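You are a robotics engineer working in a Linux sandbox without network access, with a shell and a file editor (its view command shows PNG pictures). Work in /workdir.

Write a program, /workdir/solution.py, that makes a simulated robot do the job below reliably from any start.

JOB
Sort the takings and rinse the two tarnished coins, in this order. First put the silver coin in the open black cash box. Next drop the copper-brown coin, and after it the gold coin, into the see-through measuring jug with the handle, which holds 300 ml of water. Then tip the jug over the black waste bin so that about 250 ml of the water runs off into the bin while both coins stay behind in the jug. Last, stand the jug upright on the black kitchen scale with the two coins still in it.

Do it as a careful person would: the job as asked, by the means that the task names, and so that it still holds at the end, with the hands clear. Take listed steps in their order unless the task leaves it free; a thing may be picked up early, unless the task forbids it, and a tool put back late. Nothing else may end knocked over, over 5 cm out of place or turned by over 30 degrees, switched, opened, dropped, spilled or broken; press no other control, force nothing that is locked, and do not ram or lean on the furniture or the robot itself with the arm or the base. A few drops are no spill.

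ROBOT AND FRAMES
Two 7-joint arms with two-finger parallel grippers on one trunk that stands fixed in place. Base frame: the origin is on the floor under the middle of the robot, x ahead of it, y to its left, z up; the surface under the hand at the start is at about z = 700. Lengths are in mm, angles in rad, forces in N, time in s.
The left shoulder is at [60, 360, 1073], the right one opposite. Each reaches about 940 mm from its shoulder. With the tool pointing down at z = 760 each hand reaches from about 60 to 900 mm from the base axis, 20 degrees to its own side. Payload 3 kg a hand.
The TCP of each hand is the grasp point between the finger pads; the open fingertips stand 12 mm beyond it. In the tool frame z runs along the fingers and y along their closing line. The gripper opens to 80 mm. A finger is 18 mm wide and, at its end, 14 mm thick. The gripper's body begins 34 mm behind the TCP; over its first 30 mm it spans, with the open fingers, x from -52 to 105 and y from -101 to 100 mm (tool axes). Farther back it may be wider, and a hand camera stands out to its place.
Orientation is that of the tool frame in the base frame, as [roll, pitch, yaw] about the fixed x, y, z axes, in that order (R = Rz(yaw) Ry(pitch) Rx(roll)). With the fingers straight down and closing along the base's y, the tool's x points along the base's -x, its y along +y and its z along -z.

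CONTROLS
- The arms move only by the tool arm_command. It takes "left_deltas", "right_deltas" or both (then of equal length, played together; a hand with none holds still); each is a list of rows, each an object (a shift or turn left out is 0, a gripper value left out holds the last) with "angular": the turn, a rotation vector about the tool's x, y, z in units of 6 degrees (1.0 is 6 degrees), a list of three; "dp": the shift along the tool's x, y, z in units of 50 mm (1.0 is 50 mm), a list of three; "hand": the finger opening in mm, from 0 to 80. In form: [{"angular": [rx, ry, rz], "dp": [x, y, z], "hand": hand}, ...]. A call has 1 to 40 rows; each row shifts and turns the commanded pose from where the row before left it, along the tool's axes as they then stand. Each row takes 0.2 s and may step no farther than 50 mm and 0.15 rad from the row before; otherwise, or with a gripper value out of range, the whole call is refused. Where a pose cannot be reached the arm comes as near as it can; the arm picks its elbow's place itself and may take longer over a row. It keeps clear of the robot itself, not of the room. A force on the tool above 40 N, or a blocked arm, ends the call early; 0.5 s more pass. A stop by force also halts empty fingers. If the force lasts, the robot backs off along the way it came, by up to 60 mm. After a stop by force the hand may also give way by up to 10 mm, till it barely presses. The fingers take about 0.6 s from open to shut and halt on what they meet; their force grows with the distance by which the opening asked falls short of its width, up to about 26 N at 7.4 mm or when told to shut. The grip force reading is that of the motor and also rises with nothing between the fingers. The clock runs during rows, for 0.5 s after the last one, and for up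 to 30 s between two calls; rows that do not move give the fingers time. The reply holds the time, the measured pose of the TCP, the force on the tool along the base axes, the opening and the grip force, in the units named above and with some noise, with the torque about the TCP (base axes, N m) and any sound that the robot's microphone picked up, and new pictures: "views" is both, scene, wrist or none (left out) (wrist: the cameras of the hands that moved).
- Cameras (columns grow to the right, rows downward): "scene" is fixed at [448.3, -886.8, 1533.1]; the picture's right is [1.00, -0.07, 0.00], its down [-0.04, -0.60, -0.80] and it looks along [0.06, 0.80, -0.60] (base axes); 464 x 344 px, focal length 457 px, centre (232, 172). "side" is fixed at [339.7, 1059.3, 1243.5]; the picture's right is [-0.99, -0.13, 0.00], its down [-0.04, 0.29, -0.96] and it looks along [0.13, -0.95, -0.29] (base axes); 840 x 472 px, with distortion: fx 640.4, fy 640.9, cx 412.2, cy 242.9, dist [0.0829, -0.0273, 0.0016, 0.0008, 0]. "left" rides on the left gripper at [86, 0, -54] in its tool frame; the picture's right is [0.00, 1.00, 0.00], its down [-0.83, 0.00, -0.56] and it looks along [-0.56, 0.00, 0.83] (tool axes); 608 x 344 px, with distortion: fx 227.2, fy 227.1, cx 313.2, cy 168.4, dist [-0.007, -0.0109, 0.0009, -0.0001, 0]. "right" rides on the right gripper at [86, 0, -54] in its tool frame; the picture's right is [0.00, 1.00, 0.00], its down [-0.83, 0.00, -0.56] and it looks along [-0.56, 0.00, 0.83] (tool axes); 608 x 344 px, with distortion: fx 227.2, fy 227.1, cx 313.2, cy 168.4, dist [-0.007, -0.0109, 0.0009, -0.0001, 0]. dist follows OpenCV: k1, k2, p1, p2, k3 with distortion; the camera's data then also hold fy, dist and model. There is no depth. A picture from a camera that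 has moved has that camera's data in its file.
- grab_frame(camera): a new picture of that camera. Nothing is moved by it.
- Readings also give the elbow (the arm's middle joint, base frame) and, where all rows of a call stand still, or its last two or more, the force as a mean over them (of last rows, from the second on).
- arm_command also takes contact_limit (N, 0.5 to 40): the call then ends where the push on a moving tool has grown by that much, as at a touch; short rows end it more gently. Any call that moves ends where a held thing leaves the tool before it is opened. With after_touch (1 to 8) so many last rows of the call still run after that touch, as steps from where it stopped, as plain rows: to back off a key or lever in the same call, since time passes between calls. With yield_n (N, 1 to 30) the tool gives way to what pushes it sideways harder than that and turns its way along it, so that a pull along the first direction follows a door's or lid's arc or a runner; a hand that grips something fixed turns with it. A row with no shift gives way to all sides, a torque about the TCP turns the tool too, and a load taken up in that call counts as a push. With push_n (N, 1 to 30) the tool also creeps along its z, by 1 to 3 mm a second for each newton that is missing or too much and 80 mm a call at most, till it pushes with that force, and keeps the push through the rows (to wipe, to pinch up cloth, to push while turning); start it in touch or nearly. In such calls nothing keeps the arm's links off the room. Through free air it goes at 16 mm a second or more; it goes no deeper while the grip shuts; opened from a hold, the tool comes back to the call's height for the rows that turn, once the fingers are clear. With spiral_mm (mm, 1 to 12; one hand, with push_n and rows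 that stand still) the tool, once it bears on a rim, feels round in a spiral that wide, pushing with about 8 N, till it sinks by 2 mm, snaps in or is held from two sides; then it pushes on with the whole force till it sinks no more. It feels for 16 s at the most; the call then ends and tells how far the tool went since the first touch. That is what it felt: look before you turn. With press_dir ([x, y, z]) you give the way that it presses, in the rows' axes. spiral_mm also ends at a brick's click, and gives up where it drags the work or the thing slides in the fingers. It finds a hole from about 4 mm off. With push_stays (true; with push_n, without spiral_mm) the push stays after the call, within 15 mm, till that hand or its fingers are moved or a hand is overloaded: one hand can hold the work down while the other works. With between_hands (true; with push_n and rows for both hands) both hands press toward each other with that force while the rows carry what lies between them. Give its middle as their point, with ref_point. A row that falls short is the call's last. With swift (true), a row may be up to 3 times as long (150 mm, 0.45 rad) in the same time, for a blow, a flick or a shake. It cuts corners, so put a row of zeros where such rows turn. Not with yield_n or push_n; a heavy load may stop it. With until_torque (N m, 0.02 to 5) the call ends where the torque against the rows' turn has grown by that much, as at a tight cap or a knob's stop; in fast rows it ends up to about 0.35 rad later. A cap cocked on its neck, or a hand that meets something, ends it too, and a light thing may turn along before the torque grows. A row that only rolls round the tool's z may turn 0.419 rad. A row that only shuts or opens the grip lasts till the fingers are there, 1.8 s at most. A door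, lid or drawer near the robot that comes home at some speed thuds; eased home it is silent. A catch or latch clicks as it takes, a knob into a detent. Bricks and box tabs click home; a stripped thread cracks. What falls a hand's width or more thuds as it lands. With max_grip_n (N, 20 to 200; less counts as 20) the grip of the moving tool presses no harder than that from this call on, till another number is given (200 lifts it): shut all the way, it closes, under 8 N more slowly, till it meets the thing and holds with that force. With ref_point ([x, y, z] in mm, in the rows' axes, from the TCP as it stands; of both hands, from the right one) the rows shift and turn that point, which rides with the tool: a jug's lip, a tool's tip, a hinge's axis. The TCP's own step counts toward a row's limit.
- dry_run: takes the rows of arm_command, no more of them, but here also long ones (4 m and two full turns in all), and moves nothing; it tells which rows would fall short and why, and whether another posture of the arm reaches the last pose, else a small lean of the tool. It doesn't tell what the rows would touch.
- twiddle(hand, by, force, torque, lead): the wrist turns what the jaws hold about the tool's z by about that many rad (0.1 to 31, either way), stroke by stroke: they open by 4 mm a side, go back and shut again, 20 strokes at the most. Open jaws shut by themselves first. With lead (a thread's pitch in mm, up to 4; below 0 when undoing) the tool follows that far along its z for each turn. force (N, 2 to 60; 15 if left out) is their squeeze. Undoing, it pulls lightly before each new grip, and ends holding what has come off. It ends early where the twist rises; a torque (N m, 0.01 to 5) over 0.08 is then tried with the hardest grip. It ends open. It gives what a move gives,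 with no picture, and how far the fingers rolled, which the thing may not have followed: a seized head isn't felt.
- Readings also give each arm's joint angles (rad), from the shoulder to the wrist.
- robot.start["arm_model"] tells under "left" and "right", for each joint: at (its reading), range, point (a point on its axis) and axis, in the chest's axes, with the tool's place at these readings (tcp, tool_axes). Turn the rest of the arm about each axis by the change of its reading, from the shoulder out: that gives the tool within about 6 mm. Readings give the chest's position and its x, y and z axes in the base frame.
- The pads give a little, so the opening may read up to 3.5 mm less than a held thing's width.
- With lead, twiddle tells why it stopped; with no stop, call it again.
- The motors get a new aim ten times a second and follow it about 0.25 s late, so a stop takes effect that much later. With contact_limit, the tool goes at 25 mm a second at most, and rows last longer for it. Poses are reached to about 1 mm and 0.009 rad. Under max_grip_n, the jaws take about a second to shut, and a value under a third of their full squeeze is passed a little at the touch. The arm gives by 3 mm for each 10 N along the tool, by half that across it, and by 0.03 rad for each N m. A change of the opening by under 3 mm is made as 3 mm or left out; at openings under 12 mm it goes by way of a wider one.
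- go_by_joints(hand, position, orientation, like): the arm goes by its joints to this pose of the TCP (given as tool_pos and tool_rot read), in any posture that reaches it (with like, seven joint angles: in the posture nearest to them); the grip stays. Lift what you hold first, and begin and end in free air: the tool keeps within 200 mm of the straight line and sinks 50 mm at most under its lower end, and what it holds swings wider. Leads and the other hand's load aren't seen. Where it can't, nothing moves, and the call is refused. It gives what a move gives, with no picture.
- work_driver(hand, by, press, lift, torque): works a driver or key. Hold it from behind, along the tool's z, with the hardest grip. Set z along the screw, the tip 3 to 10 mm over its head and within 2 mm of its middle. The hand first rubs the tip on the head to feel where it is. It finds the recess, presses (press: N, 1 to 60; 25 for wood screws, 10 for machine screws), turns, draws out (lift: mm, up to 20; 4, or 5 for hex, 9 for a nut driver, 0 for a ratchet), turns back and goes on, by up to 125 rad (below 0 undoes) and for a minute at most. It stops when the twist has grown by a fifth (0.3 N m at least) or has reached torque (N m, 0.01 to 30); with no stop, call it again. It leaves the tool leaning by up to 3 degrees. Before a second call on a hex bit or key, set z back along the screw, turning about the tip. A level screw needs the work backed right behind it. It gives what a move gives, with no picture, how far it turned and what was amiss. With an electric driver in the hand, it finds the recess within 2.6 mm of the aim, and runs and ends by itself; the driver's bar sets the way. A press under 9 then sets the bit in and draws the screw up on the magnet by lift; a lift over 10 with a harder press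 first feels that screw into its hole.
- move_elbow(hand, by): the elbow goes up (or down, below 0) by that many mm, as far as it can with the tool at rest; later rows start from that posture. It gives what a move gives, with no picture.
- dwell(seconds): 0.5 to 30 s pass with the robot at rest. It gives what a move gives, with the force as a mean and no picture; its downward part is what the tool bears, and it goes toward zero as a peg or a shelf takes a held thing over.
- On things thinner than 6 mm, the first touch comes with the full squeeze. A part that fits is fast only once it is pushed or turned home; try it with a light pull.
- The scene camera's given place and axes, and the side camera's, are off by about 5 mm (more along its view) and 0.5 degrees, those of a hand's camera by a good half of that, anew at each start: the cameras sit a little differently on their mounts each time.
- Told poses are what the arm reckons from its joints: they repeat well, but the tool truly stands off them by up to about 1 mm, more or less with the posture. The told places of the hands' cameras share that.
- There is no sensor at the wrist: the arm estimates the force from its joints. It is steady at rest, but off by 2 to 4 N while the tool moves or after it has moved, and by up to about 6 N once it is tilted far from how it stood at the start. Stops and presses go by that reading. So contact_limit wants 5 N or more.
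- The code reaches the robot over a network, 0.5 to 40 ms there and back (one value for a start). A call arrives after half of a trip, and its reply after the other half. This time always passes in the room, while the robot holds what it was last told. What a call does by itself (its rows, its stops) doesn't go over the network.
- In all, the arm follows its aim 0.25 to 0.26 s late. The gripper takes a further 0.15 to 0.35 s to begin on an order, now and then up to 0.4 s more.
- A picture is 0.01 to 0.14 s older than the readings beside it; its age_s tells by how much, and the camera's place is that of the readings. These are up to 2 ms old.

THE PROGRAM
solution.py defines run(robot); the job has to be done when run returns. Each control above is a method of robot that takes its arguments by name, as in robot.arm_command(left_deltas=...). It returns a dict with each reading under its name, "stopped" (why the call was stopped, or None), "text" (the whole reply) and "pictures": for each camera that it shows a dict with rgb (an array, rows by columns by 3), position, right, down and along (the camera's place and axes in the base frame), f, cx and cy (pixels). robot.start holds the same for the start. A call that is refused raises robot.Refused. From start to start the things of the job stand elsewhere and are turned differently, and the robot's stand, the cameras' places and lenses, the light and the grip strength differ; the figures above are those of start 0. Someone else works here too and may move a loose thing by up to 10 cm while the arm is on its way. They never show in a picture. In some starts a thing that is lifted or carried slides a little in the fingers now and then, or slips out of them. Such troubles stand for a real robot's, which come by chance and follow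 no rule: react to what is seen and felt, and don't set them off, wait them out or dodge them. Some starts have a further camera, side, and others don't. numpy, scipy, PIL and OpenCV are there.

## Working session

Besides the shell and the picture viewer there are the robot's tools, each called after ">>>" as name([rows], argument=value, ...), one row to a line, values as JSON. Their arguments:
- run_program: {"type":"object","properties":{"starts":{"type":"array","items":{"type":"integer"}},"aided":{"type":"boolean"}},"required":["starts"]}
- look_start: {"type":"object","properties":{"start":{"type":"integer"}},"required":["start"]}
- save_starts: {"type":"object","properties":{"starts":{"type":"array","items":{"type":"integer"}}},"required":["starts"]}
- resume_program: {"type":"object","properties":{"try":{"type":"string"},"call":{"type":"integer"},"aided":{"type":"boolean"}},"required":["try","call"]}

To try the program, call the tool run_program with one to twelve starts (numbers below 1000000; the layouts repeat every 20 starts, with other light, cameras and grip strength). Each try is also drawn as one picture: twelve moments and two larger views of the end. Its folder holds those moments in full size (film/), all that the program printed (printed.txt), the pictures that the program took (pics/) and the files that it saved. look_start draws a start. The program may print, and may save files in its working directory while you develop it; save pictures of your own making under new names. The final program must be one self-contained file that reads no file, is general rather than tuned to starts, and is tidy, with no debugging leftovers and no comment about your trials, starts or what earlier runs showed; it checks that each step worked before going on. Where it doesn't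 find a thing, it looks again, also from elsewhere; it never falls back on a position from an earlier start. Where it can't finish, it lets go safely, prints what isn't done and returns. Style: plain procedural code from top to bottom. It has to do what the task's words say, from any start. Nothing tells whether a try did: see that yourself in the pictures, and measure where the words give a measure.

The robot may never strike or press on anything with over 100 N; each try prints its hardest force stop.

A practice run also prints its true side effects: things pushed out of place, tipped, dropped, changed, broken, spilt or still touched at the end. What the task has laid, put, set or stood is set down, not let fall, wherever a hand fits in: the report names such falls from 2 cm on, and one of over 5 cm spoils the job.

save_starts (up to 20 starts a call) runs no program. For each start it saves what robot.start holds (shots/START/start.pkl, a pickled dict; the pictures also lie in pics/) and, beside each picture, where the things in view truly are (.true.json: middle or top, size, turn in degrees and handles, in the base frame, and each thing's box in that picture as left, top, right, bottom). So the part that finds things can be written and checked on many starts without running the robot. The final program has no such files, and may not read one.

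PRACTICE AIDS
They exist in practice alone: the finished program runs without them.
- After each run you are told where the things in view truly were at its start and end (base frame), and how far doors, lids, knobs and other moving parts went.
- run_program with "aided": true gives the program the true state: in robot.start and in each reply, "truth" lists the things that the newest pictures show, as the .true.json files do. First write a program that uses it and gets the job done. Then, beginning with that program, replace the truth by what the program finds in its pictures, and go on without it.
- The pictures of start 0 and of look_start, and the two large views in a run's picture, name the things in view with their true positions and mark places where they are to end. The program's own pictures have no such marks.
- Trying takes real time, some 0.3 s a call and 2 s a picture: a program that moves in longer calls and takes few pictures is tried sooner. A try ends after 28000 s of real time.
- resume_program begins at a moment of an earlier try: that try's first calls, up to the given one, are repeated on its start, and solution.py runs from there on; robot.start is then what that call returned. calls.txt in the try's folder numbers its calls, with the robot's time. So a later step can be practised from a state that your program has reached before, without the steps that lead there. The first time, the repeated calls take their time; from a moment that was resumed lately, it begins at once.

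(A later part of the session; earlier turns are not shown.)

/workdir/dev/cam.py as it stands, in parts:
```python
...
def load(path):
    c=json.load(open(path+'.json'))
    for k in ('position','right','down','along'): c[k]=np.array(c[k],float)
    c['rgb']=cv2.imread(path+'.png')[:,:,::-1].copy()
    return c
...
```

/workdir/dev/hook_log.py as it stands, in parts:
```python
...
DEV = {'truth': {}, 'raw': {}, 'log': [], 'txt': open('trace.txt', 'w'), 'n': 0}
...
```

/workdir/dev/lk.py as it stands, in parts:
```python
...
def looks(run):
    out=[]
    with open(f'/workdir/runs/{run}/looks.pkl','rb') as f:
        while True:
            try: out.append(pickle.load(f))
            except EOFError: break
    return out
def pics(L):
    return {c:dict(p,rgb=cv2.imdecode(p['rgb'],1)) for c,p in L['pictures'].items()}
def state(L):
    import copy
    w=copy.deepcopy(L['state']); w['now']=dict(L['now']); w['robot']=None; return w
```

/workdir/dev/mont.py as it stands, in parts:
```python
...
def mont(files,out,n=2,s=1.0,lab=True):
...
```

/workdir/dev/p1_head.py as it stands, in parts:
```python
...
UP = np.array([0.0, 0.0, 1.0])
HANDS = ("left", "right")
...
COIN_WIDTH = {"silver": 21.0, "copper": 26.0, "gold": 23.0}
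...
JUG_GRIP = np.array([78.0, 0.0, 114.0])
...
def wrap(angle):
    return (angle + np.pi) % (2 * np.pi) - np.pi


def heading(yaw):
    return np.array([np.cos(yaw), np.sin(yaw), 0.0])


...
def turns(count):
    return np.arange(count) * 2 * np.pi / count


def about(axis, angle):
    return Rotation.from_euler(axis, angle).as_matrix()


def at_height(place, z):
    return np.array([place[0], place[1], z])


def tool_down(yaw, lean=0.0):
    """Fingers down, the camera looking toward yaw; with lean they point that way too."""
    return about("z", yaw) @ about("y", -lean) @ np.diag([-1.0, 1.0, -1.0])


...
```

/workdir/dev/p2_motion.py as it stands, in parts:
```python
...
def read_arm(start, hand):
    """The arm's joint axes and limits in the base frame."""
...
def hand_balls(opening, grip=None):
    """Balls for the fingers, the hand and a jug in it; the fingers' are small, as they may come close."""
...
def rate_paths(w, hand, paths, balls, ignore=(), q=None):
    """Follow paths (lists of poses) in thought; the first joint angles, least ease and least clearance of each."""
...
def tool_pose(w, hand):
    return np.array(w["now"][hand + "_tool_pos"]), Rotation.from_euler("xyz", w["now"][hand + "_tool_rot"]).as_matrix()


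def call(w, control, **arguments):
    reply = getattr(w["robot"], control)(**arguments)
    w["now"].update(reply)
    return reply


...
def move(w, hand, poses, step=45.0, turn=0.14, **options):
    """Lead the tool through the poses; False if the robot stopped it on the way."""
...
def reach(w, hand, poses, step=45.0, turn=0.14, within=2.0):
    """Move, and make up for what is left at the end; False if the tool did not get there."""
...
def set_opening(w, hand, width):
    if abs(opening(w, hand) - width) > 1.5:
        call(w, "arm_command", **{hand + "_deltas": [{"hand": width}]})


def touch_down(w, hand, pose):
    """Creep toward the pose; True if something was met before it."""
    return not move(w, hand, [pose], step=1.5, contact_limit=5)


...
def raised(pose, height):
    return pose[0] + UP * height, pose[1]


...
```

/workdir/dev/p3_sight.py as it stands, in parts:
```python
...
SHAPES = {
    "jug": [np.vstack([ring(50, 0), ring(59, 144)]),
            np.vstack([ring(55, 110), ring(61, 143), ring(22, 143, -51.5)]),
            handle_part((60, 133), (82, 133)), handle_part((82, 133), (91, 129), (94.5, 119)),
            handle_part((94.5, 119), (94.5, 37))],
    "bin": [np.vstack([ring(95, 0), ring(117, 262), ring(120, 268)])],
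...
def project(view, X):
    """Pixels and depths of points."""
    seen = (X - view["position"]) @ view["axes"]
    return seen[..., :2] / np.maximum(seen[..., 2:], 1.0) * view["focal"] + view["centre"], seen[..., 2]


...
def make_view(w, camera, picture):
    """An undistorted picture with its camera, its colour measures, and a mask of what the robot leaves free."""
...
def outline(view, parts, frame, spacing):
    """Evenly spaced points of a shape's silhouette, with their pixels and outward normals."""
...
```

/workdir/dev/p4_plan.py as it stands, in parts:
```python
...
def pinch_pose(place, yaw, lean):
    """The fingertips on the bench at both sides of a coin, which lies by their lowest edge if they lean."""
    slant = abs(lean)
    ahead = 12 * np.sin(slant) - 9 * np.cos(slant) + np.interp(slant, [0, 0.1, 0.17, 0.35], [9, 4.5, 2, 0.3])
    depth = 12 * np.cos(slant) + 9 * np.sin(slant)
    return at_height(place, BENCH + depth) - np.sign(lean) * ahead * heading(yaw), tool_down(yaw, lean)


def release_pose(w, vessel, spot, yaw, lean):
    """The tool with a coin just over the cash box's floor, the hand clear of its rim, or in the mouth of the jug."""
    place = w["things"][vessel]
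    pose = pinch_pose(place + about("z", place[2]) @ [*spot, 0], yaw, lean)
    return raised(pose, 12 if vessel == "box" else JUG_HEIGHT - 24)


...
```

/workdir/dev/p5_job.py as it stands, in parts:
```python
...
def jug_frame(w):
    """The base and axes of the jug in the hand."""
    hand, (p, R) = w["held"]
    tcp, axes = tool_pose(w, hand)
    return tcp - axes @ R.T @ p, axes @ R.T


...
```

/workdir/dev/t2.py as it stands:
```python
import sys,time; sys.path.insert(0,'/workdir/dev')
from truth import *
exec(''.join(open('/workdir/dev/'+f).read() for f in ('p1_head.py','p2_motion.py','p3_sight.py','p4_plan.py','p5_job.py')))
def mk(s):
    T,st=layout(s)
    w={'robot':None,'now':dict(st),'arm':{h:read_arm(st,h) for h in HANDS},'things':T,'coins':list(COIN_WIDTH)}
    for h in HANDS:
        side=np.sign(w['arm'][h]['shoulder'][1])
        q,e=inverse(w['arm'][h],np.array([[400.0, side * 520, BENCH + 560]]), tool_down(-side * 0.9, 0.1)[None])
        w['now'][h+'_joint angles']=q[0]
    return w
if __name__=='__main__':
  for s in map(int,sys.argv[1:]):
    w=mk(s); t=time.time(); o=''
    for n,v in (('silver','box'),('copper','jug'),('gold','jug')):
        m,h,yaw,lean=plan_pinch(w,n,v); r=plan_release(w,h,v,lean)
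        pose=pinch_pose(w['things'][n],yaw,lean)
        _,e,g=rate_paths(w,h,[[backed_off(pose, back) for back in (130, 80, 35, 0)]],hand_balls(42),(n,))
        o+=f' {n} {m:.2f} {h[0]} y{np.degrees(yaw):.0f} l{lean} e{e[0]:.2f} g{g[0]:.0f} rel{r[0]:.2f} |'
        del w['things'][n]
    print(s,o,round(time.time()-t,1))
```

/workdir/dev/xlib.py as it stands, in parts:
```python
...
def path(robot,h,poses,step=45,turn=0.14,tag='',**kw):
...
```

View /workdir/runs/011_start50/film.png

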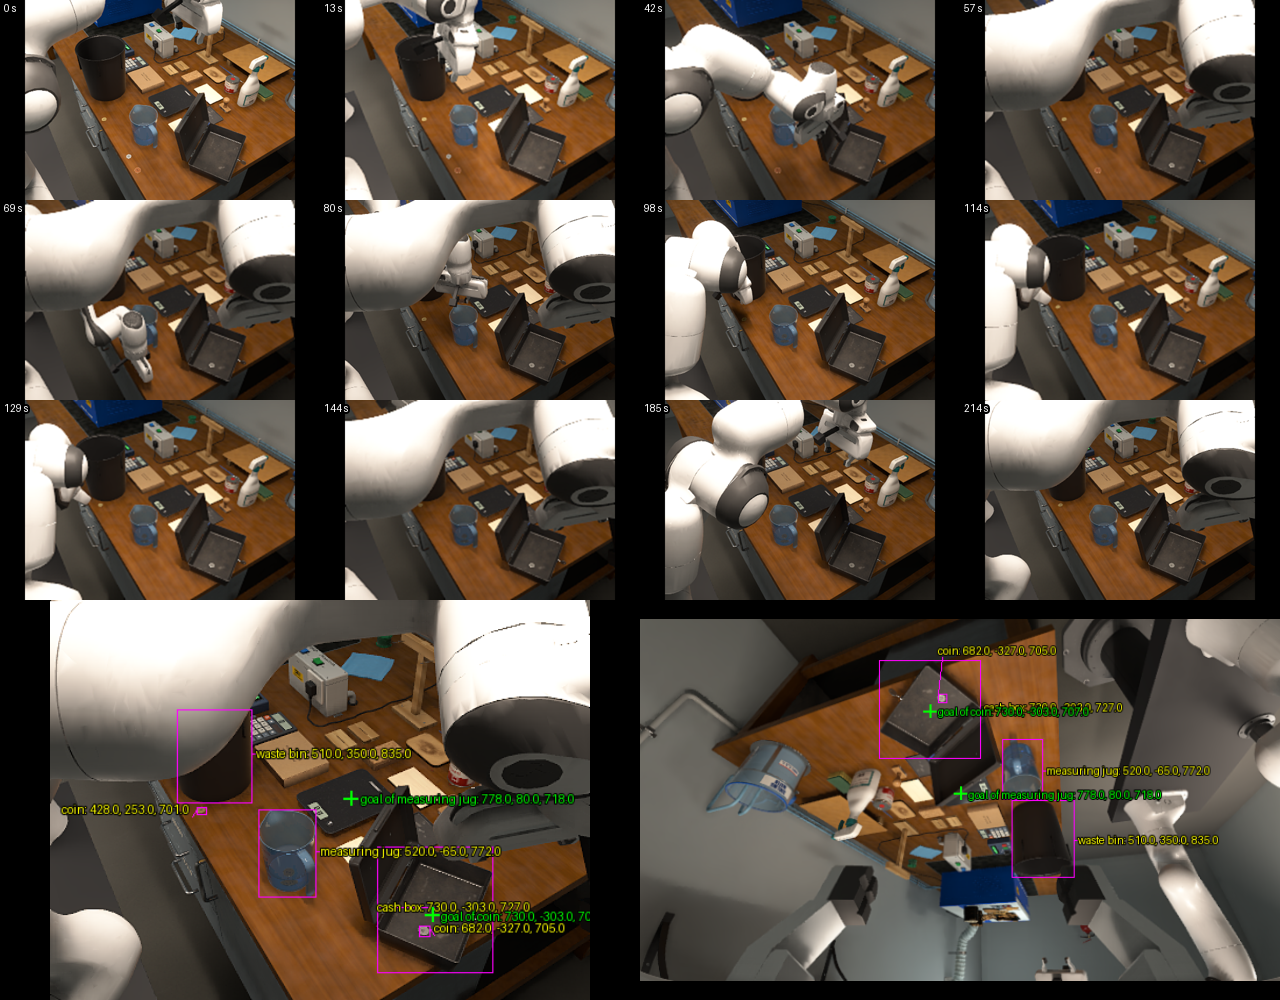

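```bash
cd /workdir/dev; grep -h "^[0-9].*\(pour_off\|bring_over\|weigh_jug\|take_jug\)" ../runs/011_start40/trace.txt | cut -c1-150 | tail -22; echo; grep "arrived silver.*False" ../runs/*/trace.txt | cut -c1-150; sed -n '/check silver/,/arrived silver/p' ../runs/011_start50/trace.txt | cut -c1-170 | tail -12
```

```text
96 141.2 move<reach<take_jug<get_jug left 4 [479.9, 0.8, 876.0] [3.141, 0.0, 0.695] F [-1.0, -1.3, -1.3] w 76.2 q [0.54, 0.32, 0.16, 2.21, -0.09, 0.62
98 142.4 move<reach<take_jug<get_jug left 1 [481.5, 1.7, 871.5] [3.142, 0.0, 0.688] F [-1.2, -1.8, -0.7] w 76.2 q [0.54, 0.33, 0.16, 2.21, -0.09, 0.61
99 143.1 move<reach<take_jug<get_jug left 1 [479.3, 1.1, 872.1] [3.142, 0.0, 0.688] F [-0.3, -1.9, -1.5] w 76.2 q [0.54, 0.32, 0.16, 2.22, -0.09, 0.61
100 143.8 move<reach<take_jug<get_jug left 1 [480.8, 2.3, 872.2] [3.142, 0.0, 0.688] F [-0.8, -2.3, -1.7] w 76.2 q [0.54, 0.32, 0.16, 2.22, -0.09, 0.6
101 147.0 move<take_jug<get_jug<bring_over_bin left 13 [480.0, 2.0, 814.0] [3.142, 0.0, 0.688] F [0.4, -0.6, -0.5] w 76.2 q [0.55, 0.45, 0.14, 2.2, -0
102 148.6 set_opening<take_jug<get_jug<bring_over_bin left 1 [479.4, 0.9, 814.9] [-3.14, 0.0, 0.684] F [0.2, -2.6, 1.4] w 48.2 q [0.55, 0.45, 0.15, 2.
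103 150.2 move<take_jug<get_jug<bring_over_bin left 5 [480.6, 2.0, 826.1] [-3.138, -0.003, 0.686] F [0.8, -1.3, -5.8] w 47.9 q [0.55, 0.43, 0.15, 2.2,
104 151.7 move<take_jug<get_jug<bring_over_bin left 5 [480.6, 1.8, 858.3] [-3.14, 0.002, 0.687] F [-1.3, -1.9, -6.0] w 47.9 q [0.53, 0.35, 0.17, 2.21,
106 158.5 move<reach<carry_jug<bring_over_bin left 29 [465.1, 502.1, 1110.1] [3.115, 0.004, 0.244] F [-1.2, -2.3, -3.8] w 47.9 q [0.21, -0.44, -0.5, 2
110 162.2 move<reach<tip_jug<bring_over_bin left 15 [473.3, 479.1, 1168.3] [-2.367, 0.009, 0.277] F [0.4, 0.8, -6.5] w 47.9 q [0.18, -0.31, -0.12, 2.2
111 162.9 move<reach<tip_jug<bring_over_bin left 1 [472.2, 478.3, 1168.8] [-2.367, 0.011, 0.286] F [1.1, -0.4, -7.0] w 47.9 q [0.18, -0.31, -0.12, 2.2
115 167.8 move<reach<tip_jug<pour_off left 21 [478.9, 450.7, 1162.9] [-2.088, -0.006, 0.258] F [-0.7, -2.0, -5.4] w 47.9 q [0.21, -0.21, -0.01, 2.23, 
117 171.0 move<reach<tip_jug<pour_off left 13 [483.7, 429.5, 1153.0] [-1.915, 0.002, 0.248] F [0.2, -0.9, -3.9] w 47.9 q [0.23, -0.12, 0.05, 2.22, -0.
119 173.6 move<reach<tip_jug<pour_off left 10 [488.8, 417.2, 1145.2] [-1.822, 0.019, 0.211] F [0.1, -2.4, -4.1] w 47.9 q [0.25, -0.07, 0.08, 2.22, -1.
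122 181.3 move<reach<tip_jug<pour_off left 13 [474.0, 471.8, 1168.7] [-2.316, -0.024, 0.124] F [0.2, -3.3, -5.0] w 47.9 q [0.2, -0.38, -0.11, 2.32, -0
123 184.2 move<reach<tip_jug<pour_off left 12 [467.1, 501.6, 1113.8] [3.093, -0.122, 0.195] F [-1.0, -0.5, -2.3] w 47.9 q [0.28, -0.54, -0.56, 2.44, -
124 191.6 move<reach<carry_jug<weigh_jug left 32 [789.7, 153.9, 893.8] [3.084, -0.122, -0.241] F [-0.4, -1.6, -3.2] w 47.9 q [0.49, 0.81, -0.3, 1.38, 
129 193.4 move<reach<stand_jug<weigh_jug left 5 [795.5, 160.2, 848.8] [3.103, -0.004, -0.168] F [-1.1, -1.8, -3.5] w 47.9 q [0.45, 0.97, -0.29, 1.18, 
130 196.8 move<touch_down<stand_jug<weigh_jug left 22 [795.7, 161.3, 833.2] [3.103, -0.002, -0.168] F [-1.8, -0.5, -1.6] w 47.9 q [0.44, 1.0, -0.28, 1
131 197.9 set_opening<stand_jug<weigh_jug<run left 1 [795.8, 161.4, 833.3] [3.103, -0.004, -0.168] F [-1.8, -0.5, 0.6] w 53.8 q [0.44, 1.0, -0.28, 1.1
132 199.0 set_opening<stand_jug<weigh_jug<run left 1 [795.8, 161.3, 833.3] [3.103, -0.004, -0.168] F [-1.9, -0.4, 0.6] w 75.9 q [0.44, 1.0, -0.28, 1.1
133 202.0 move<stand_jug<weigh_jug<run left 12 [795.3, 164.0, 963.2] [3.103, -0.004, -0.168] F [-0.3, -1.9, -1.8] w 75.9 q [0.43, 0.82, -0.28, 1.14, 0

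../runs/009_start13/trace.txt:  arrived silver False [455.0, -218.0, 701.0] 0 40.1
../runs/009_start13/trace.txt:  arrived silver False [454.0, -218.0, 791.0] 0 58.8
../runs/009_start2/trace.txt:  arrived silver False [585.0, -247.0, 705.0] 0 46.3
../runs/010_start22/trace.txt:  arrived silver False [595.0, -269.0, 705.0] 0 69.7
../runs/010_start26/trace.txt:  arrived silver False [753.0, -329.0, 705.0] 0 48.1
../runs/010_start36/trace.txt:  arrived silver False [613.0, -281.0, 705.0] 0 48.7
../runs/011_start50/trace.txt:  arrived silver released False -> True calls 3 [682.0, -327.0, 705.0] 
24 33.0 move<touch_down<pick_up_coin<move_coin right 11 [409.3, -107.4, 712.4] [3.138, -0.003, 3.007] F [-0.1, -0.5, 0.2] w 42.0 q [0.42, 0.57, 0.1, 2.49, -0.54, 0.09, 1.
25 34.6 set_opening<pick_up_coin<move_coin<run right 1 [409.3, -107.4, 712.4] [3.138, -0.003, 3.016] F [0.1, -0.7, 0.1] w 19.6 q [0.42, 0.57, 0.1, 2.49, -0.54, 0.09, 1.17
26 35.9 move<pick_up_coin<move_coin<run right 4 [408.7, -108.3, 723.6] [3.141, 0.005, 3.007] F [-0.7, -0.2, 0.1] w 19.6 q [0.42, 0.53, 0.1, 2.52, -0.53, 0.11, 1.17]  
27 37.2 move<pick_up_coin<move_coin<run right 4 [408.7, -108.5, 756.6] [-3.138, -0.005, 3.007] F [-0.3, -1.0, -0.4] w 19.6 q [0.31, 0.43, 0.22, 2.55, -0.47, 0.2, 1.1]  
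   TRUTH silver moved [ 409. -108.] -> [ 539. -275.] [539.0, -275.0, 930.0] -135.0 1
28 42.4 move<reach<deliver_coin<move_coin right 21 [538.9, -277.0, 940.9] [-3.137, -0.005, -1.367] F [-0.2, -1.1, 1.5] w 19.6 q [0.04, 0.01, 0.13, 2.43, -0.01, 0.7, -1.6]
  check box 0.0 box e1.8 y-0 [508.96   0.72]
   TRUTH silver moved [ 539. -275.] -> [ 682. -327.] [682.0, -327.0, 705.0] 166.0 180
32 45.3 move<deliver_coin<move_coin<run right 23 [686.2, -324.7, 940.1] [-3.14, 0.007, 0.044] F [-0.9, 0.3, 0.6] w 0.0 q [-0.12, 0.39, 0.19, 1.89, -0.09, 0.87, -3.07] sto
33 46.6 set_opening<coin_arrived<coin_arrived<move_coin right 1 [685.9, -324.7, 940.3] [-3.14, 0.005, 0.044] F [-1.2, 1.0, 1.0] w 41.7 q [-0.12, 0.39, 0.19, 1.9, -0.09, 0
34 52.2 move<reach<travel<go_and_look right 24 [605.6, -324.3, 930.4] [-3.141, 0.002, 3.138] F [0.8, -0.9, 0.4] w 41.7 q [0.23, 0.19, -0.17, 2.22, 0.05, 0.73, 0.03]  
  arrived silver released False -> True calls 3 [682.0, -327.0, 705.0] 
```

```bash
cd /workdir/dev; cat sl.py; cat lk.py; cat mont.py; grep -l "left the tool" ../runs/*/trace.txt | while read f; do echo $f; grep "left the tool" $f | cut -c1-120; done
```

```text
import sys,time,glob,os; sys.path.insert(0,'/workdir/dev')
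from lk import *
from mont import mont
for f in ('p1_head.py','p2_motion.py','p3_sight.py','p4_plan.py','p5_job.py'): exec(compile(open('/workdir/dev/'+f).read(),f,'exec'))
RUNS=sorted(p.split('/')[-2] for p in glob.glob('/workdir/runs/*/looks.pkl'))
def st(L,shift=None):
    w=state(L); w.setdefault('camera_shift',{h:np.zeros(3) for h in HANDS})
    w.setdefault('scene_error',(np.zeros(3),np.eye(3)))
    if shift is not None: w['camera_shift']=shift; w['scene_error']=shift.get('scene',w['scene_error'])
    return w
def views(L,shift=None,only=None):
    w=st(L,shift)
    return [make_view(w,c,p) for c,p in pics(L).items() if c!='side' and (only is None or c in only)]
def draw(v,items,s=1,gamma=0.8,mask=True):
    im=np.clip((v['rgb'][:,:,::-1]/255)**gamma*255,0,255)
    if mask: im=im*(0.6+0.4*v['free'][...,None])
    im=cv2.resize(np.uint8(im),None,fx=s,fy=s,interpolation=cv2.INTER_CUBIC)
    for parts,frame,col in items:
        vv=dict(v,free=np.ones_like(v['free']))
        _,px,n=outline(vv,parts,frame,4)
        for p,q in zip(px,n):
            cv2.circle(im,np.int32(np.round((p+0.5)*s-0.5)),1 if s>1.5 else 0,col,-1)
    return im
def crop(v,im,X,half,s):
    c=np.int32(project(v,np.array(X,float))[0]*s); h=int(half*s)
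    im=cv2.copyMakeBorder(im,h,h,h,h,cv2.BORDER_CONSTANT); c=np.clip(c,0,np.array(im.shape[1::-1])-2*h)
    return im[c[1]:c[1]+2*h,c[0]:c[0]+2*h]
np.set_printoptions(precision=2,suppress=True,linewidth=200)
def calib(Ls):
    out={}
    for h in HANDS:
        vs=[views(L,{k:np.zeros(3) for k in HANDS},only=[h])[0] for L in Ls if h in L['pictures'] and L['tag'] in('start','survey')]
        fs=[]
        for v in vs:
            v['free']=np.ones_like(v['free'])
            fr,sh,n=fit_shape([v],[('darkness',pad_parts(v['opening']))],v['tool'],[4,4,4,0,0,0],[6,4,3,2,1,0,0])
            fs.append((v['tool'][0]-fr[0])@v['tool'][1])
        out[h]=np.median(fs,0)
    return out
import pickle,cv2,numpy as np,glob,sys
def looks(run):
    out=[]
    with open(f'/workdir/runs/{run}/looks.pkl','rb') as f:
        while True:
            try: out.append(pickle.load(f))
            except EOFError: break
    return out
def pics(L):
    return {c:dict(p,rgb=cv2.imdecode(p['rgb'],1)) for c,p in L['pictures'].items()}
def state(L):
    import copy
    w=copy.deepcopy(L['state']); w['now']=dict(L['now']); w['robot']=None; return w
import sys,cv2,numpy as np
def mont(files,out,n=2,s=1.0,lab=True):
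    ims=[cv2.imread(f) if isinstance(f,str) else f for f in files]
    ims=[cv2.resize(i,None,fx=s,fy=s,interpolation=cv2.INTER_CUBIC if s>1 else cv2.INTER_AREA) for i in ims]
    H=max(i.shape[0] for i in ims);W=max(i.shape[1] for i in ims);o=[]
    for f,i in zip(files,ims):
        a=np.zeros((H,W,3),np.uint8);a[:i.shape[0],:i.shape[1]]=i
        if lab and isinstance(f,str): cv2.putText(a,f.split('/')[-1][:-4],(4,14),0,0.5,(0,255,255),1)
        o.append(a)
    while len(o)%n:o.append(np.zeros_like(o[0]))
    cv2.imwrite(out,np.vstack([np.hstack(o[j:j+n]) for j in range(0,len(o),n)]))
if __name__=='__main__':
    mont(sys.argv[4:],sys.argv[1],int(sys.argv[2]),float(sys.argv[3]))
../runs/009_start13/trace.txt
28 35.1 move<pick_up_coin<move_coin<run right 7 [454.9, -219.1, 801.7] [-3.141, 0.0, 2.878] F [-0.6, -1.8, -1.8] w 0.0 q
48 62.0 move<reach<deliver_coin<move_coin right 21 [605.7, -356.1, 880.0] [3.14, 0.0, 2.855] F [0.6, 0.6, -1.2] w 0.0 q 
../runs/009_start2/trace.txt
31 46.3 move<reach<deliver_coin<move_coin right 33 [586.9, -260.5, 880.0] [3.14, 0.38, 0.316] F [-0.2, -0.9, -0.3] w 0.0
../runs/009_start3/trace.txt
162 184.7 move<touch_down<stand_jug<weigh_jug left 18 [796.3, 85.8, 844.3] [-3.122, 0.007, -2.272] F [1.1, -2.3, 0.1] w 
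../runs/010_start22/trace.txt
49 56.9 move<reach<deliver_coin<move_coin right 4 [591.8, -270.5, 741.3] [3.141, 0.372, 0.415] F [-2.6, -0.7, 0.1] w 0.0
../runs/010_start26/trace.txt
29 39.3 move<reach<deliver_coin<move_coin right 24 [774.8, -340.3, 939.7] [3.136, -0.005, -1.468] F [0.2, 1.1, -3.4] w 0
80 101.9 move<pick_up_coin<move_coin<run right 5 [454.6, 99.9, 781.8] [-3.14, -0.003, -2.878] F [-1.9, -1.1, -3.2] w 0.0
../runs/010_start31/trace.txt
80 82.7 move<reach<travel<let_go_safely right 34 [415.5, 2.3, 879.5] [-3.14, 0.375, 2.986] F [1.6, 0.2, 0.7] w 0.0 q [-0
../runs/010_start36/trace.txt
29 40.8 move<reach<deliver_coin<move_coin right 23 [622.1, -299.1, 930.2] [3.136, 0.0, -2.213] F [-0.5, -0.4, -0.9] w 0.
111 127.8 move<take_jug<get_jug<pour_off left 7 [657.8, -36.4, 865.7] [-3.14, 0.001, 0.799] F [1.5, 0.3, -2.1] w 0.0 q [
../runs/011_start42/trace.txt
83 106.0 move<reach<deliver_coin<move_coin left 14 [678.5, 192.7, 826.6] [-3.138, 0.0, -2.749] F [-0.1, 3.0, -0.4] w 0.0
../runs/011_start50/trace.txt
32 45.3 move<deliver_coin<move_coin<run right 23 [686.2, -324.7, 940.1] [-3.14, 0.007, 0.044] F [-0.9, 0.3, 0.6] w 0.0 q
91 124.2 move<pick_up_coin<move_coin<run right 4 [406.6, 245.1, 722.1] [3.136, 0.555, -2.88] F [-0.4, 1.4, 0.3] w 0.0 q 
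```

```bash
cd /workdir/dev; cat xlib.py | head -40; head -30 e5.py; sed -n 30,40p ../runs/011_start50/calls.txt | cut -c1-200; cat > t10.py <<'E'
from t2 import *
for s in map(int,sys.argv[1:]):
    w=mk(s); along=w['things']['box'][2]; print(s,np.round(w['things']['box'],2))
    for yaw in turns(12):
        o=''
        for spot in ((0,0),(0,-16),(0,-32),(-70,-32),(70,-32)):
            pose=release_pose(w,'box',spot,along+yaw,0)
            q,e,g=rate_paths(w,'right',[[raised(pose,56),raised(pose,30),pose]],hand_balls(34),('tray',))
            o+=f' | e{e[0]:.2f} g{g[0]:.0f} q7 {q[0,6]:.1f}'
        print(round(np.degrees(wrap(along+yaw))),o)
E
python3 t10.py 10
```

```text
import numpy as np, cv2, time, pickle
from scipy.spatial.transform import Rotation as Rot
S = {}
def unit(v):
    v=np.asarray(v,float); return v/np.linalg.norm(v)
def upd(r):
    S['r']={**S.get('r',{}),**r}
    if r.get('truth'):
        tr=r['truth']
        tr=tr['things'] if isinstance(tr,dict) else tr
        S['truth']=tr
    return r
def pose(h):
    r=S['r']; return np.array(r[h+'_tool_pos'],float), Rot.from_euler('xyz',r[h+'_tool_rot']).as_matrix()
def down(yaw,pitch=0.0):
    # yaw: direction of tool -x (the way the camera looks) ; pitch>0: fingers point forward
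    R=Rot.from_euler('z',yaw).as_matrix()@Rot.from_euler('y',-pitch).as_matrix()@np.diag([-1.,1,-1])
    return R
def mkrows(p0,R0,p1,R1,step=45,turn=0.14,grip=None):
    rv=Rot.from_matrix(R0.T@R1).as_rotvec()
    n=max(1,int(np.ceil(max(np.linalg.norm(p1-p0)/step,np.linalg.norm(rv)/turn))))
    rows=[]
    for i in range(n):
        Ri=R0@Rot.from_rotvec(rv*i/n).as_matrix()
        row={'dp':(Ri.T@(p1-p0)/n/50).tolist(),'angular':(rv/n/np.radians(6)).tolist()}
        if grip is not None: row['hand']=grip
        rows.append(row)
    return rows
def show(h,tag=''):
    r=S['r']
    print(tag,h,'t',r['time_s'],'p',r[h+'_tool_pos'],'rot',r[h+'_tool_rot'],'F',r[h+'_ft_force'],'M',r[h+'_moment'],'w',r[h+'_grip_width'],'gf',r[h+'_grasp_force'],'q',r[h+'_joint angles'],'stop',r['stopped'])
def go(robot,h,p,R=None,step=45,turn=0.14,grip=None,tag='',**kw):
    p0,R0=pose(h); p=np.array(p,float)
    if R is None: R=R0
    rows=mkrows(p0,R0,p,R,step,turn,grip)
    for i in range(0,len(rows),40):
        k=dict(kw)
        if i+40<len(rows): k.pop('views',None)
        r=upd(robot.arm_command(**{h+'_deltas':rows[i:i+40]},**k))
        if r['stopped']: break
def show(h,tag=''): pass
def run(robot):
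    upd(robot.start); h='right'
    def coin():
        upd(robot.grab_frame(camera='scene')); t=thing('coin',21); return np.array(t['centre']),t['tilt']
    def pick(c,yaw,ph,off):
        R=down(yaw,ph); f=azv(np.degrees(yaw))*(np.sign(ph) or 1); a=abs(ph)
        heel=12*np.sin(a)-9*np.cos(a) if ph else 0
        p=np.array([c[0],c[1],700+12*np.cos(a)+9*np.sin(a)])-f*(heel+off)
        go(robot,h,p+Z*40,R,grip=42); go(robot,h,p+Z*6,R,step=20); go(robot,h,p-Z*6,R,step=1.5,contact_limit=5)
        zt=pose(h)[0][2]; F=S['r'][h+'_ft_force']; grip(robot,h,0); w0=S['r'][h+'_grip_width']
        p1=pose(h)[0]; go(robot,h,p1+Z*30,R,step=10); w=S['r'][h+'_grip_width']; c2,tl=coin()
        print(round(np.degrees(ph)),off,'dz %.1f'%(zt-p[2]),F[2],w0,w,'coin-tcp',np.round(c2-pose(h)[0]),tl)
        return p1,R,w>15
    def put(p,R):
        go(robot,h,p+Z*30,R); go(robot,h,p+Z*1.5,R,step=10); grip(robot,h,42); go(robot,h,p+Z*40,R)
    c,_=coin(); go(robot,h,[c[0],c[1],950],down(0))
    p,R,ok=pick(c,0,0,0); go(robot,h,[400,-230,760]); put(np.array([520,-290,p[2]]),R)
    for ph,offs in ((0,(7,-7)),(10,(0,4,9,13)),(-10,(0,9)),(20,(-2,2,6,9)),(-20,(0,5)),(30,(-1,2,5))):
        for off in offs:
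            c,_=coin(); p,R,ok=pick(c,np.pi/2*0.5,np.radians(ph),off)
            if ok: put(p,R)
            else: grip(robot,h,42)
30 42.4 s grab_frame
31 42.4 s grab_frame
32 45.3 s arm_command
33 46.6 s arm_command
34 52.2 s arm_command
35 52.2 s grab_frame
36 56.1 s arm_command
37 57.2 s arm_command
38 63.1 s arm_command
39 63.1 s grab_frame
40 63.1 s grab_frame
10 [ 7.30e+02 -3.03e+02  5.40e-01]
31  | e0.82 g-29 q7 -0.5 | e0.80 g-15 q7 -0.5 | e0.78 g-1 q7 -0.5 | e0.74 g-3 q7 -0.6 | e0.58 g1 q7 -0.5
61  | e0.82 g-29 q7 -1.0 | e0.80 g-15 q7 -1.0 | e0.78 g-1 q7 -1.0 | e0.74 g-3 q7 -1.1 | e0.58 g1 q7 -1.0
91  | e0.82 g-29 q7 -1.5 | e0.80 g-15 q7 -1.5 | e0.78 g-1 q7 -1.5 | e0.74 g-3 q7 -1.6 | e0.58 g1 q7 -1.5
121  | e0.82 g-29 q7 -2.0 | e0.80 g-15 q7 -2.0 | e0.78 g-1 q7 -2.1 | e0.74 g-3 q7 -2.1 | e0.58 g1 q7 -2.0
151  | e0.82 g-27 q7 -2.5 | e0.80 g-14 q7 -2.5 | e0.78 g1 q7 -2.6 | e0.74 g-1 q7 -2.6 | e0.58 g2 q7 -2.5
-179  | e0.68 g-21 q7 -3.0 | e0.66 g-8 q7 -3.0 | e0.64 g7 q7 -3.0 | e0.63 g7 q7 -3.0 | e0.58 g6 q7 -3.0
-149  | e0.34 g-17 q7 -3.3 | e0.32 g-1 q7 -3.3 | e0.31 g14 q7 -3.3 | e0.32 g14 q7 -3.3 | e0.26 g14 q7 -3.4
-119  | e0.26 g-39 q7 1.8 | e0.27 g-25 q7 1.8 | e0.27 g-10 q7 1.8 | e0.35 g-10 q7 1.7 | e0.16 g-8 q7 1.9
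-89  | e0.59 g-35 q7 1.5 | e0.60 g-21 q7 1.5 | e0.61 g-6 q7 1.5 | e0.67 g-8 q7 1.4 | e0.54 g-3 q7 1.5
-59  | e0.82 g-31 q7 1.1 | e0.80 g-17 q7 1.1 | e0.78 g-2 q7 1.0 | e0.74 g-4 q7 1.0 | e0.58 g0 q7 1.1
-29  | e0.82 g-29 q7 0.6 | e0.80 g-15 q7 0.6 | e0.78 g-1 q7 0.5 | e0.74 g-3 q7 0.5 | e0.58 g1 q7 0.6
1  | e0.82 g-29 q7 0.1 | e0.80 g-15 q7 0.0 | e0.78 g-1 q7 0.0 | e0.74 g-3 q7 -0.0 | e0.58 g1 q7 0.1
```

```bash
cd /workdir/dev; cat > x_head.py <<'E'
import pickle
def setup(robot, s):
    st = pickle.load(open('/workdir/shots/%d/start.pkl' % s, 'rb')) if 'arm_model' not in robot.start else robot.start
    w = {"robot": robot, "now": dict(robot.start), "arm": {hand: read_arm(st, hand) for hand in HANDS},
         "pad_errors": {hand: [] for hand in HANDS}, "scene_error": (np.zeros(3), np.eye(3)),
         "things": {}, "coins": list(COIN_WIDTH), "held": None, "coin": None}
    return w
def true(w, name, cam):
    call(w, 'grab_frame', camera=cam); return DEV['truth'][name].copy()
def show(w, h, tag):
    n = w['now']; print(tag, n[h + '_tool_pos'], n[h + '_ft_force'], n[h + '_grip_width'], (n['stopped'] or '')[:40])
E
cat > x1.py <<'E'
def run(robot):
    w = setup(robot, 10); h = 'right'
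    c = true(w, 'silver', h); box = DEV['truth']['box']; w['things'] = {'box': box}
    print('coin', c, box)
    along = box[2]; yaw = along + np.pi / 2
    set_opening(w, h, 0)
    R = about('z', along) @ about('y', 0.25) @ about('z', -along) @ tool_down(yaw)
    low = -14 * R[:, 1] * np.sign(R[2, 1]) + 12 * R[:, 2]
    p = at_height(c, 706) - low - 3 * heading(along)
    move(w, h, [(at_height(p, 930), tool_pose(w, h)[1]), (at_height(p, 900), R)])
    reach(w, h, [(p + 12 * UP, R)], step=15); show(w, h, 'above')
    touch_down(w, h, (p - 6 * UP, R)); show(w, h, 'touch'); print('wanted', p)
    p = tool_pose(w, h)[0]
    move(w, h, [(p - 1.5 * UP, R)]); show(w, h, 'press')
    move(w, h, [(p - 1.5 * UP + at_height(box - c, 0), R)], step=5); show(w, h, 'dragged')
    move(w, h, [raised(tool_pose(w, h), 40)], step=10)
    set_opening(w, h, 42)
    c = true(w, 'silver', h); print('coin', c)
    pose = raised(pinch_pose(c, yaw, 0), 4)
    reach(w, h, [raised(pose, 40), raised(pose, 7)], step=10, within=0.7)
    touch_down(w, h, raised(pose, -7)); show(w, h, 'touch')
    set_opening(w, h, 0); move(w, h, [raised(pose, 15)], step=4); show(w, h, 'lifted')
    print(true(w, 'silver', h), DEV['raw']['silver'])
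    call(w, 'dwell', seconds=1)
    move(w, h, [raised(pose, 1)], step=3); set_opening(w, h, 36); move(w, h, [raised(pose, 200)], step=20)
E
cat p1_head.py p2_motion.py p3_sight.py p4_plan.py p5_job.py hook_log.py x_head.py x1.py > ../solution.py
```

```text
(no output)
```

>>> resume_program(try="011_start50", call=34, aided=true)

```text
start 50: the program ran to its end; ended at 84 s after 21 calls; force stops 0; side effects: none; picture: runs/012_start50/film.png
truly, at the start (base frame, mm): coin middle [410.0, -107.0, 701.0], turned 115.0 degrees; cash box middle [730.0, -303.0, 726.0], turned 31.0 degrees; coin middle [411.0, -187.0, 701.0], turned -161.0 degrees; measuring jug middle [520.0, -65.0, 772.0], turned -90.0 degrees; coin middle [405.0, 150.0, 701.0], turned -90.0 degrees; waste bin middle [510.0, 350.0, 835.0], turned -90.0 degrees; kitchen scale pan top [778.0, 80.0, 718.0], turned -90.0 degrees
truly, at the end (base frame, mm): coin middle [726.0, -305.0, 705.0], turned 175.0 degrees; cash box middle [730.0, -303.0, 727.0], turned 31.0 degrees; coin middle [411.0, -187.0, 701.0], turned -161.0 degrees; measuring jug middle [520.0, -65.0, 772.0], turned -90.0 degrees; coin middle [405.0, 150.0, 701.0], turned -90.0 degrees; waste bin middle [510.0, 350.0, 835.0], turned -90.0 degrees; kitchen scale pan top [778.0, 80.0, 718.0], turned -90.0 degrees; cash box lid middle [663.0, -191.0, 834.0], turned to 105.0 degrees (shut 0.0, open 105.0); cash box key middle [783.0, -393.0, 732.0], turned to 0.0 degrees (shut 0.0, open 90.0); plywood card middle [690.0, -100.0, 701.0], turned -90.0 degrees; ink pad middle [825.0, -100.0, 708.0], turned -90.0 degrees; rubber stamp middle [950.0, -100.0, 739.0], turned -90.0 degrees; kitchen scale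 tare button middle [674.0, 25.0, 719.0], slid to -0.0 (shut 0.0, open 2.0); glass cleaner middle [1080.0, -120.0, 835.0], turned 180.0 degrees; kitchen scale middle [760.0, 80.0, 709.0], turned -90.0 degrees; glass cleaner trigger middle [1117.0, -120.0, 925.0], turned to -0.0 degrees (shut 0.0, open 20.0)
truly, parts that move: cash box lid turns from 0 (shut) to 105 (open) degrees: 105 at the start, 105 to 105 on the way, 105 at the end; kitchen scale tare button slides from 0 (shut) to 2 (open) mm: -0 at the start, -0 to -0 on the way, -0 at the end; cupboard door turns from 0 (shut) to 110 (open) degrees: 0 at the start, 0 to 0 on the way, 0 at the end; cash box key turns from 0 (shut) to 90 (open) degrees: 0 at the start, 0 to 0 on the way, 0 at the end; glass cleaner trigger turns from 0 (shut) to 20 (open) degrees: -0 at the start, -0 to -0 on the way, -0 at the end
coin [ 682. -327.    0.] [ 7.30000000e+02 -3.03000000e+02  5.41052068e-01]
above [670.3, -333.6, 733.2] [-0.1, 0.2, 1.4] 0.0 
touch [670.4, -333.6, 728.1] [-0.6, 0.1, 2.5] 0.0 stopped in row 7 (right hand): the force
wanted [ 670.34601647 -334.00241976  721.09060449]
press [670.4, -334.3, 727.4] [-0.7, -0.4, 3.3] 0.0 
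dragged [717.7, -309.0, 726.8] [-1.7, -2.3, 4.0] 0.0 
coin [ 723. -306.    0.]
touch [723.5, -307.0, 725.2] [-0.8, 0.1, 1.6] 41.7 stopped in row 4 (right hand): the force
lifted [723.3, -305.9, 730.7] [-1.1, -0.6, 0.1] 19.6 
[ 723. -305.    0.] {'name': 'coin', 'centre': [723.0, -305.0, 719.0], 'size': [21.0, 21.0, 2.0], 'yaw': 176.0, 'tilt': 174, 'foot_top_z': [716.0, 722.0], 'when': 76.0}
```

```bash
cd /workdir/dev; cut -c1-420 ../runs/012_start50/trace.txt
```

```text
2 53.9 set_opening<run<<module><_run_code right 1 [605.7, -324.8, 930.3] [-3.141, 0.002, 3.14] F [0.1, -1.1, 0.2] w 0.0 q [0.23, 0.19, -0.17, 2.22, 0.05, 0.73, 0.03]  
3 58.0 move<run<<module><_run_code right 18 [670.9, -334.0, 900.1] [2.887, 0.002, -1.023] F [-0.7, -0.7, 1.2] w 0.0 q [-0.02, 0.52, 0.1, 1.76, -0.18, 1.1, -1.94]  
4 61.1 move<reach<run<<module> right 13 [670.3, -333.6, 733.2] [2.887, 0.002, -1.035] F [-0.1, 0.2, 1.4] w 0.0 q [-0.01, 0.83, 0.08, 1.71, -0.23, 0.84, -1.88]  
5 62.9 move<touch_down<run<<module> right 14 [670.4, -333.6, 728.1] [2.897, -0.001, -1.033] F [-0.6, 0.1, 2.5] w 0.0 q [0.01, 0.84, 0.06, 1.72, -0.22, 0.81, -1.89] stopped in row 7 (right hand): the force on the tool changed by as much as was asked; the commanded pose now lies on the row's line, as far along as the tool got 
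6 63.6 move<run<<module><_run_code right 1 [670.4, -334.3, 727.4] [2.887, 0.002, -1.033] F [-0.7, -0.4, 3.3] w 0.0 q [0.01, 0.84, 0.06, 1.71, -0.22, 0.83, -1.89]  
   TRUTH silver moved [ 682. -327.] -> [ 723. -305.] [723.0, -305.0, 711.0] 170.0 175
7 66.5 move<run<<module><_run_code right 12 [717.7, -309.0, 726.8] [2.896, 0.001, -1.03] F [-1.7, -2.3, 4.0] w 0.0 q [0.04, 0.97, 0.07, 1.46, -0.2, 0.95, -1.89]  
8 68.3 move<run<<module><_run_code right 6 [718.4, -308.4, 765.3] [2.896, 0.003, -1.028] F [-0.9, 0.0, -0.6] w 0.0 q [0.04, 0.89, 0.08, 1.5, -0.2, 0.99, -1.89]  
9 69.4 set_opening<run<<module><_run_code right 1 [718.4, -308.4, 765.2] [2.896, 0.003, -1.028] F [-1.0, 0.0, -0.7] w 41.7 q [0.04, 0.89, 0.08, 1.5, -0.2, 0.99, -1.89]  
   TRUTH box moved [ 730. -303.] -> [ 728. -300.] [728.0, -300.0, 735.0] 31.0 7
11 71.3 move<reach<run<<module> right 7 [723.6, -306.5, 725.8] [3.14, -0.007, -1.028] F [-0.9, 0.3, 3.1] w 41.7 q [-0.03, 0.9, 0.12, 1.67, -0.18, 0.59, -1.92]  
12 72.0 move<reach<run<<module> right 1 [723.9, -306.2, 725.6] [3.14, -0.003, -1.028] F [-1.7, -1.8, 7.6] w 41.7 q [-0.04, 0.9, 0.12, 1.66, -0.18, 0.59, -1.92]  
13 72.7 move<reach<run<<module> right 1 [724.0, -306.3, 725.3] [3.14, 0.002, -1.03] F [-1.1, 0.8, 10.8] w 41.7 q [-0.04, 0.9, 0.13, 1.66, -0.18, 0.6, -1.92]  
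14 74.0 move<touch_down<run<<module> right 12 [723.5, -307.0, 725.2] [3.14, 0.0, -1.031] F [-0.8, 0.1, 1.6] w 41.7 q [-0.04, 0.9, 0.13, 1.66, -0.18, 0.59, -1.92] stopped in row 4 (right hand): the force on the tool changed by as much as was asked; the commanded pose now lies on the row's line, as far along as the tool got 
15 75.1 set_opening<run<<module><_run_code right 1 [722.1, -306.2, 725.4] [3.14, 0.002, -1.031] F [-0.8, 0.1, 0.3] w 19.6 q [-0.04, 0.89, 0.13, 1.67, -0.18, 0.59, -1.92]  
16 76.0 move<run<<module><_run_code right 2 [723.3, -305.9, 730.7] [3.14, 0.002, -1.031] F [-1.1, -0.6, 0.1] w 19.6 q [-0.04, 0.88, 0.13, 1.67, -0.18, 0.6, -1.92]  
   TRUTH silver moved [ 723. -305.] -> [ 726. -304.] [726.0, -304.0, 714.0] 176.0 173
19 79.3 move<run<<module><_run_code right 6 [725.4, -305.6, 725.7] [-3.14, -0.005, -1.033] F [-1.8, 3.2, 17.6] w 19.6 q [-0.04, 0.9, 0.13, 1.66, -0.18, 0.59, -1.91]  
20 80.9 set_opening<run<<module><_run_code right 1 [725.3, -305.5, 725.7] [-3.141, -0.005, -1.033] F [-0.9, 0.6, 1.8] w 35.8 q [-0.04, 0.9, 0.13, 1.66, -0.19, 0.59, -1.91]  
   TRUTH box moved [ 728. -300.] -> [ 730. -303.] [730.0, -303.0, 727.0] 31.0 0
21 83.6 move<run<<module><_run_code right 11 [721.0, -307.7, 905.9] [-3.141, 0.009, -1.023] F [-1.4, -1.2, -0.1] w 35.8 q [-0.11, 0.55, 0.21, 1.75, -0.13, 0.86, -1.96]  
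```

View /workdir/runs/012_start50/film.png

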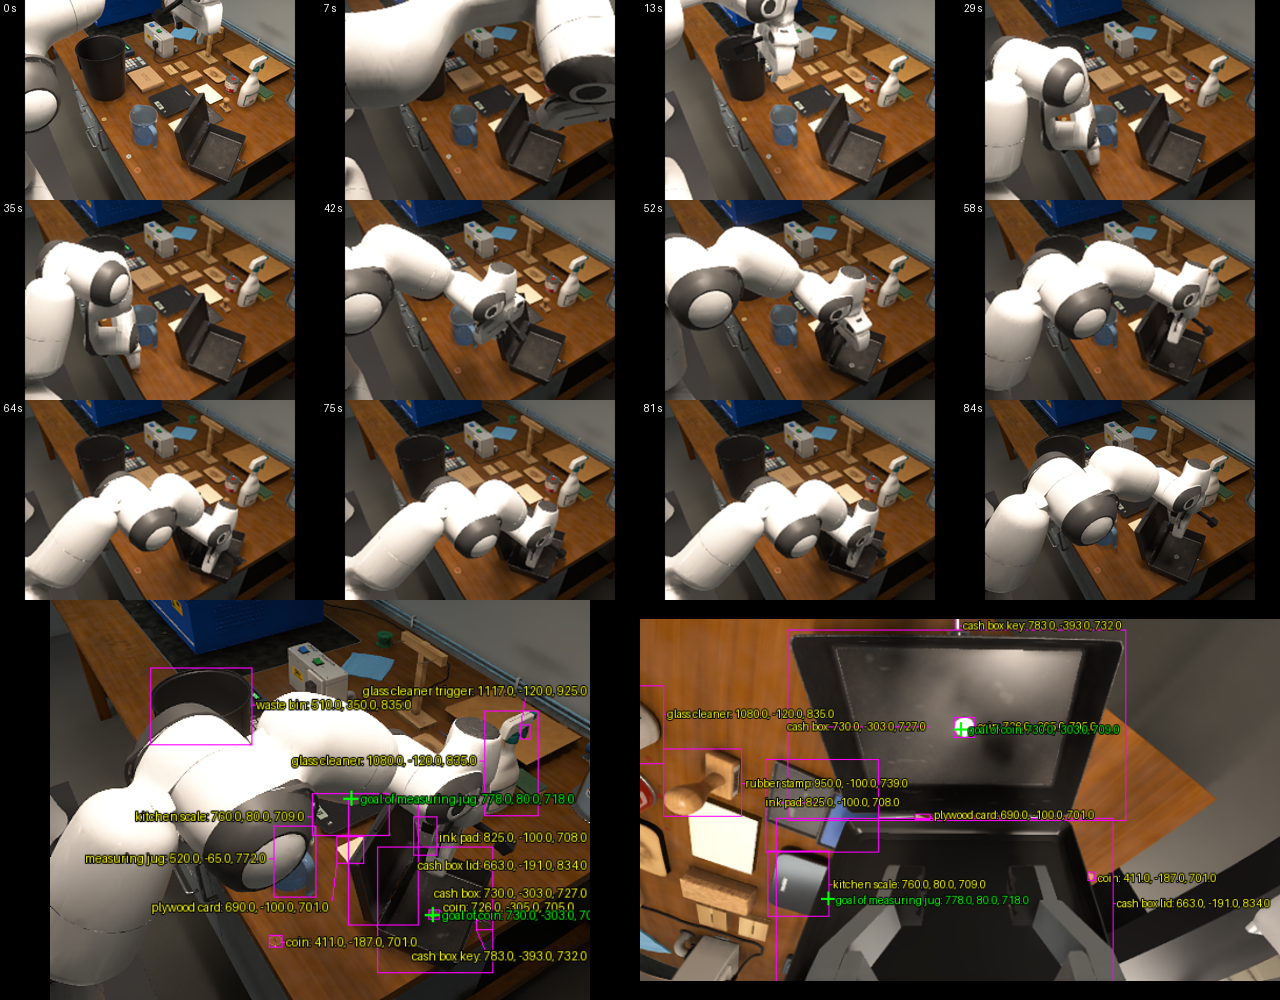

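```bash
cd /workdir/dev; cat > sl.py <<'E'
import sys,time,glob,os; sys.path.insert(0,'/workdir/dev')
from lk import *
from mont import mont
for f in ('p1_head.py','p2_motion.py','p3_sight.py','p4_plan.py','p5_job.py'): exec(compile(open('/workdir/dev/'+f).read(),f,'exec'))
RUNS=sorted(p.split('/')[-2] for p in glob.glob('/workdir/runs/*/looks.pkl'))
NEW=[r for r in RUNS if r>='011']
def st(L):
    w=state(L); w.setdefault('pad_errors',{h:[] for h in HANDS}); w.setdefault('coins',[c for c in COIN_WIDTH if c in w['things']])
    w.setdefault('scene_error',(np.zeros(3),np.eye(3))); w.setdefault('held',None); w.setdefault('coin',None)
    return w
def views(L,only=None,w=None):
    w=w or st(L)
    return [make_view(w,c,p) for c,p in pics(L).items() if c!='side' and (only is None or c in only)]
def draw(v,items,s=1,gamma=0.8,mask=True):
    im=np.clip((v['rgb'][:,:,::-1]/255)**gamma*255,0,255)
    if mask: im=im*(0.6+0.4*v['free'][...,None])
    im=cv2.resize(np.uint8(im),None,fx=s,fy=s,interpolation=cv2.INTER_CUBIC)
    for parts,frame,col in items:
        vv=dict(v,free=np.ones_like(v['free']))
        _,px,n=outline(vv,parts,frame,4)
        for p,q in zip(px,n):
            cv2.circle(im,np.int32(np.round((p+0.5)*s-0.5)),1 if s>1.5 else 0,col,-1)
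    return im
def crop(v,im,X,half,s):
    c=np.int32(project(v,np.array(X,float))[0]*s); h=int(half*s)
    im=cv2.copyMakeBorder(im,h,h,h,h,cv2.BORDER_CONSTANT); c=np.clip(c,0,np.array(im.shape[1::-1])-2*h)
    return im[c[1]:c[1]+2*h,c[0]:c[0]+2*h]
np.set_printoptions(precision=2,suppress=True,linewidth=200)
E
cat > g1.py <<'E'
from sl import *
ims=[]
for run in sys.argv[1:]:
    Ls=[L for L in looks(run) if L['tag']=='check_grip']
    for i,L in enumerate(Ls[:-1]):
        w=st(L); v=views(L)[0]; w['held']=Ls[i+1]['state']['held'] or w['held']
        g=w['held'][1]; side=np.sign(g[1][0,1]); rv=Rotation.from_matrix(g[1]@min((tool_down(s*np.pi/2) for s in (1,-1)),key=lambda R:np.abs(R-g[1]).sum()).T).as_rotvec()
        print(run,i,g[0]-JUG_GRIP,np.degrees(rv),L['raw']['jug']['yaw'],L['raw']['jug']['tilt'])
        if i in (1,3,5): ims.append(draw(v,[(SHAPES['jug'],jug_frame(w),(0,255,255))],1))
mont(ims,'/tmp/m.png',3,0.8)
E
python3 g1.py 011_start40 011_start44 011_start42
```

```text
011_start40 0 [-0.05  2.44 -0.41] [ 0.56  1.16 -1.12] 131.0 1
011_start40 1 [-0.05  2.9   0.16] [1.08 1.52 0.55] 106.0 0
011_start40 2 [-0.05  3.69  0.57] [-0.11  1.71 -0.02] 109.0 46
011_start40 3 [-0.05  4.17  0.41] [-0.73  1.82 -0.22] 109.0 62
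011_start40 4 [-0.05  3.51  0.89] [-2.48  2.15 -1.71] 110.0 72
011_start40 5 [-0.05  2.16  0.72] [-6.7   3.1  -4.07] 106.0 77
011_start44 0 [ 0.05  0.43 -0.4 ] [1.82 2.07 1.38] 133.0 2
011_start44 1 [0.05 0.61 3.78] [3.78 2.77 4.93] -75.0 3
011_start44 2 [0.05 2.85 6.03] [3.43 2.76 6.76] -69.0 46
011_start44 3 [0.05 2.97 5.02] [ 6.32  2.32 10.56] -61.0 62
011_start44 4 [-0.05  2.34  7.52] [ 8.24  2.49 13.69] -43.0 72
011_start44 5 [-0.05  2.12 10.58] [ 9.77  2.02 16.15] -24.0 77
011_start42 0 [0.   1.15 0.48] [0.28 1.57 1.92] -37.0 2
011_start42 1 [-0.5   1.56  0.5 ] [0.05 2.22 2.03] -45.0 1
011_start42 2 [-0.5   0.22  5.05] [-0.1   4.27  3.  ] -52.0 48
011_start42 3 [-0.5  -0.89  6.53] [0.07 3.97 2.68] -53.0 62
011_start42 4 [-0.5  -1.46  6.02] [1.25 3.99 2.46] -57.0 72
011_start42 5 [-0.8   1.8   7.85] [1.72 3.26 5.27] -63.0 77
```

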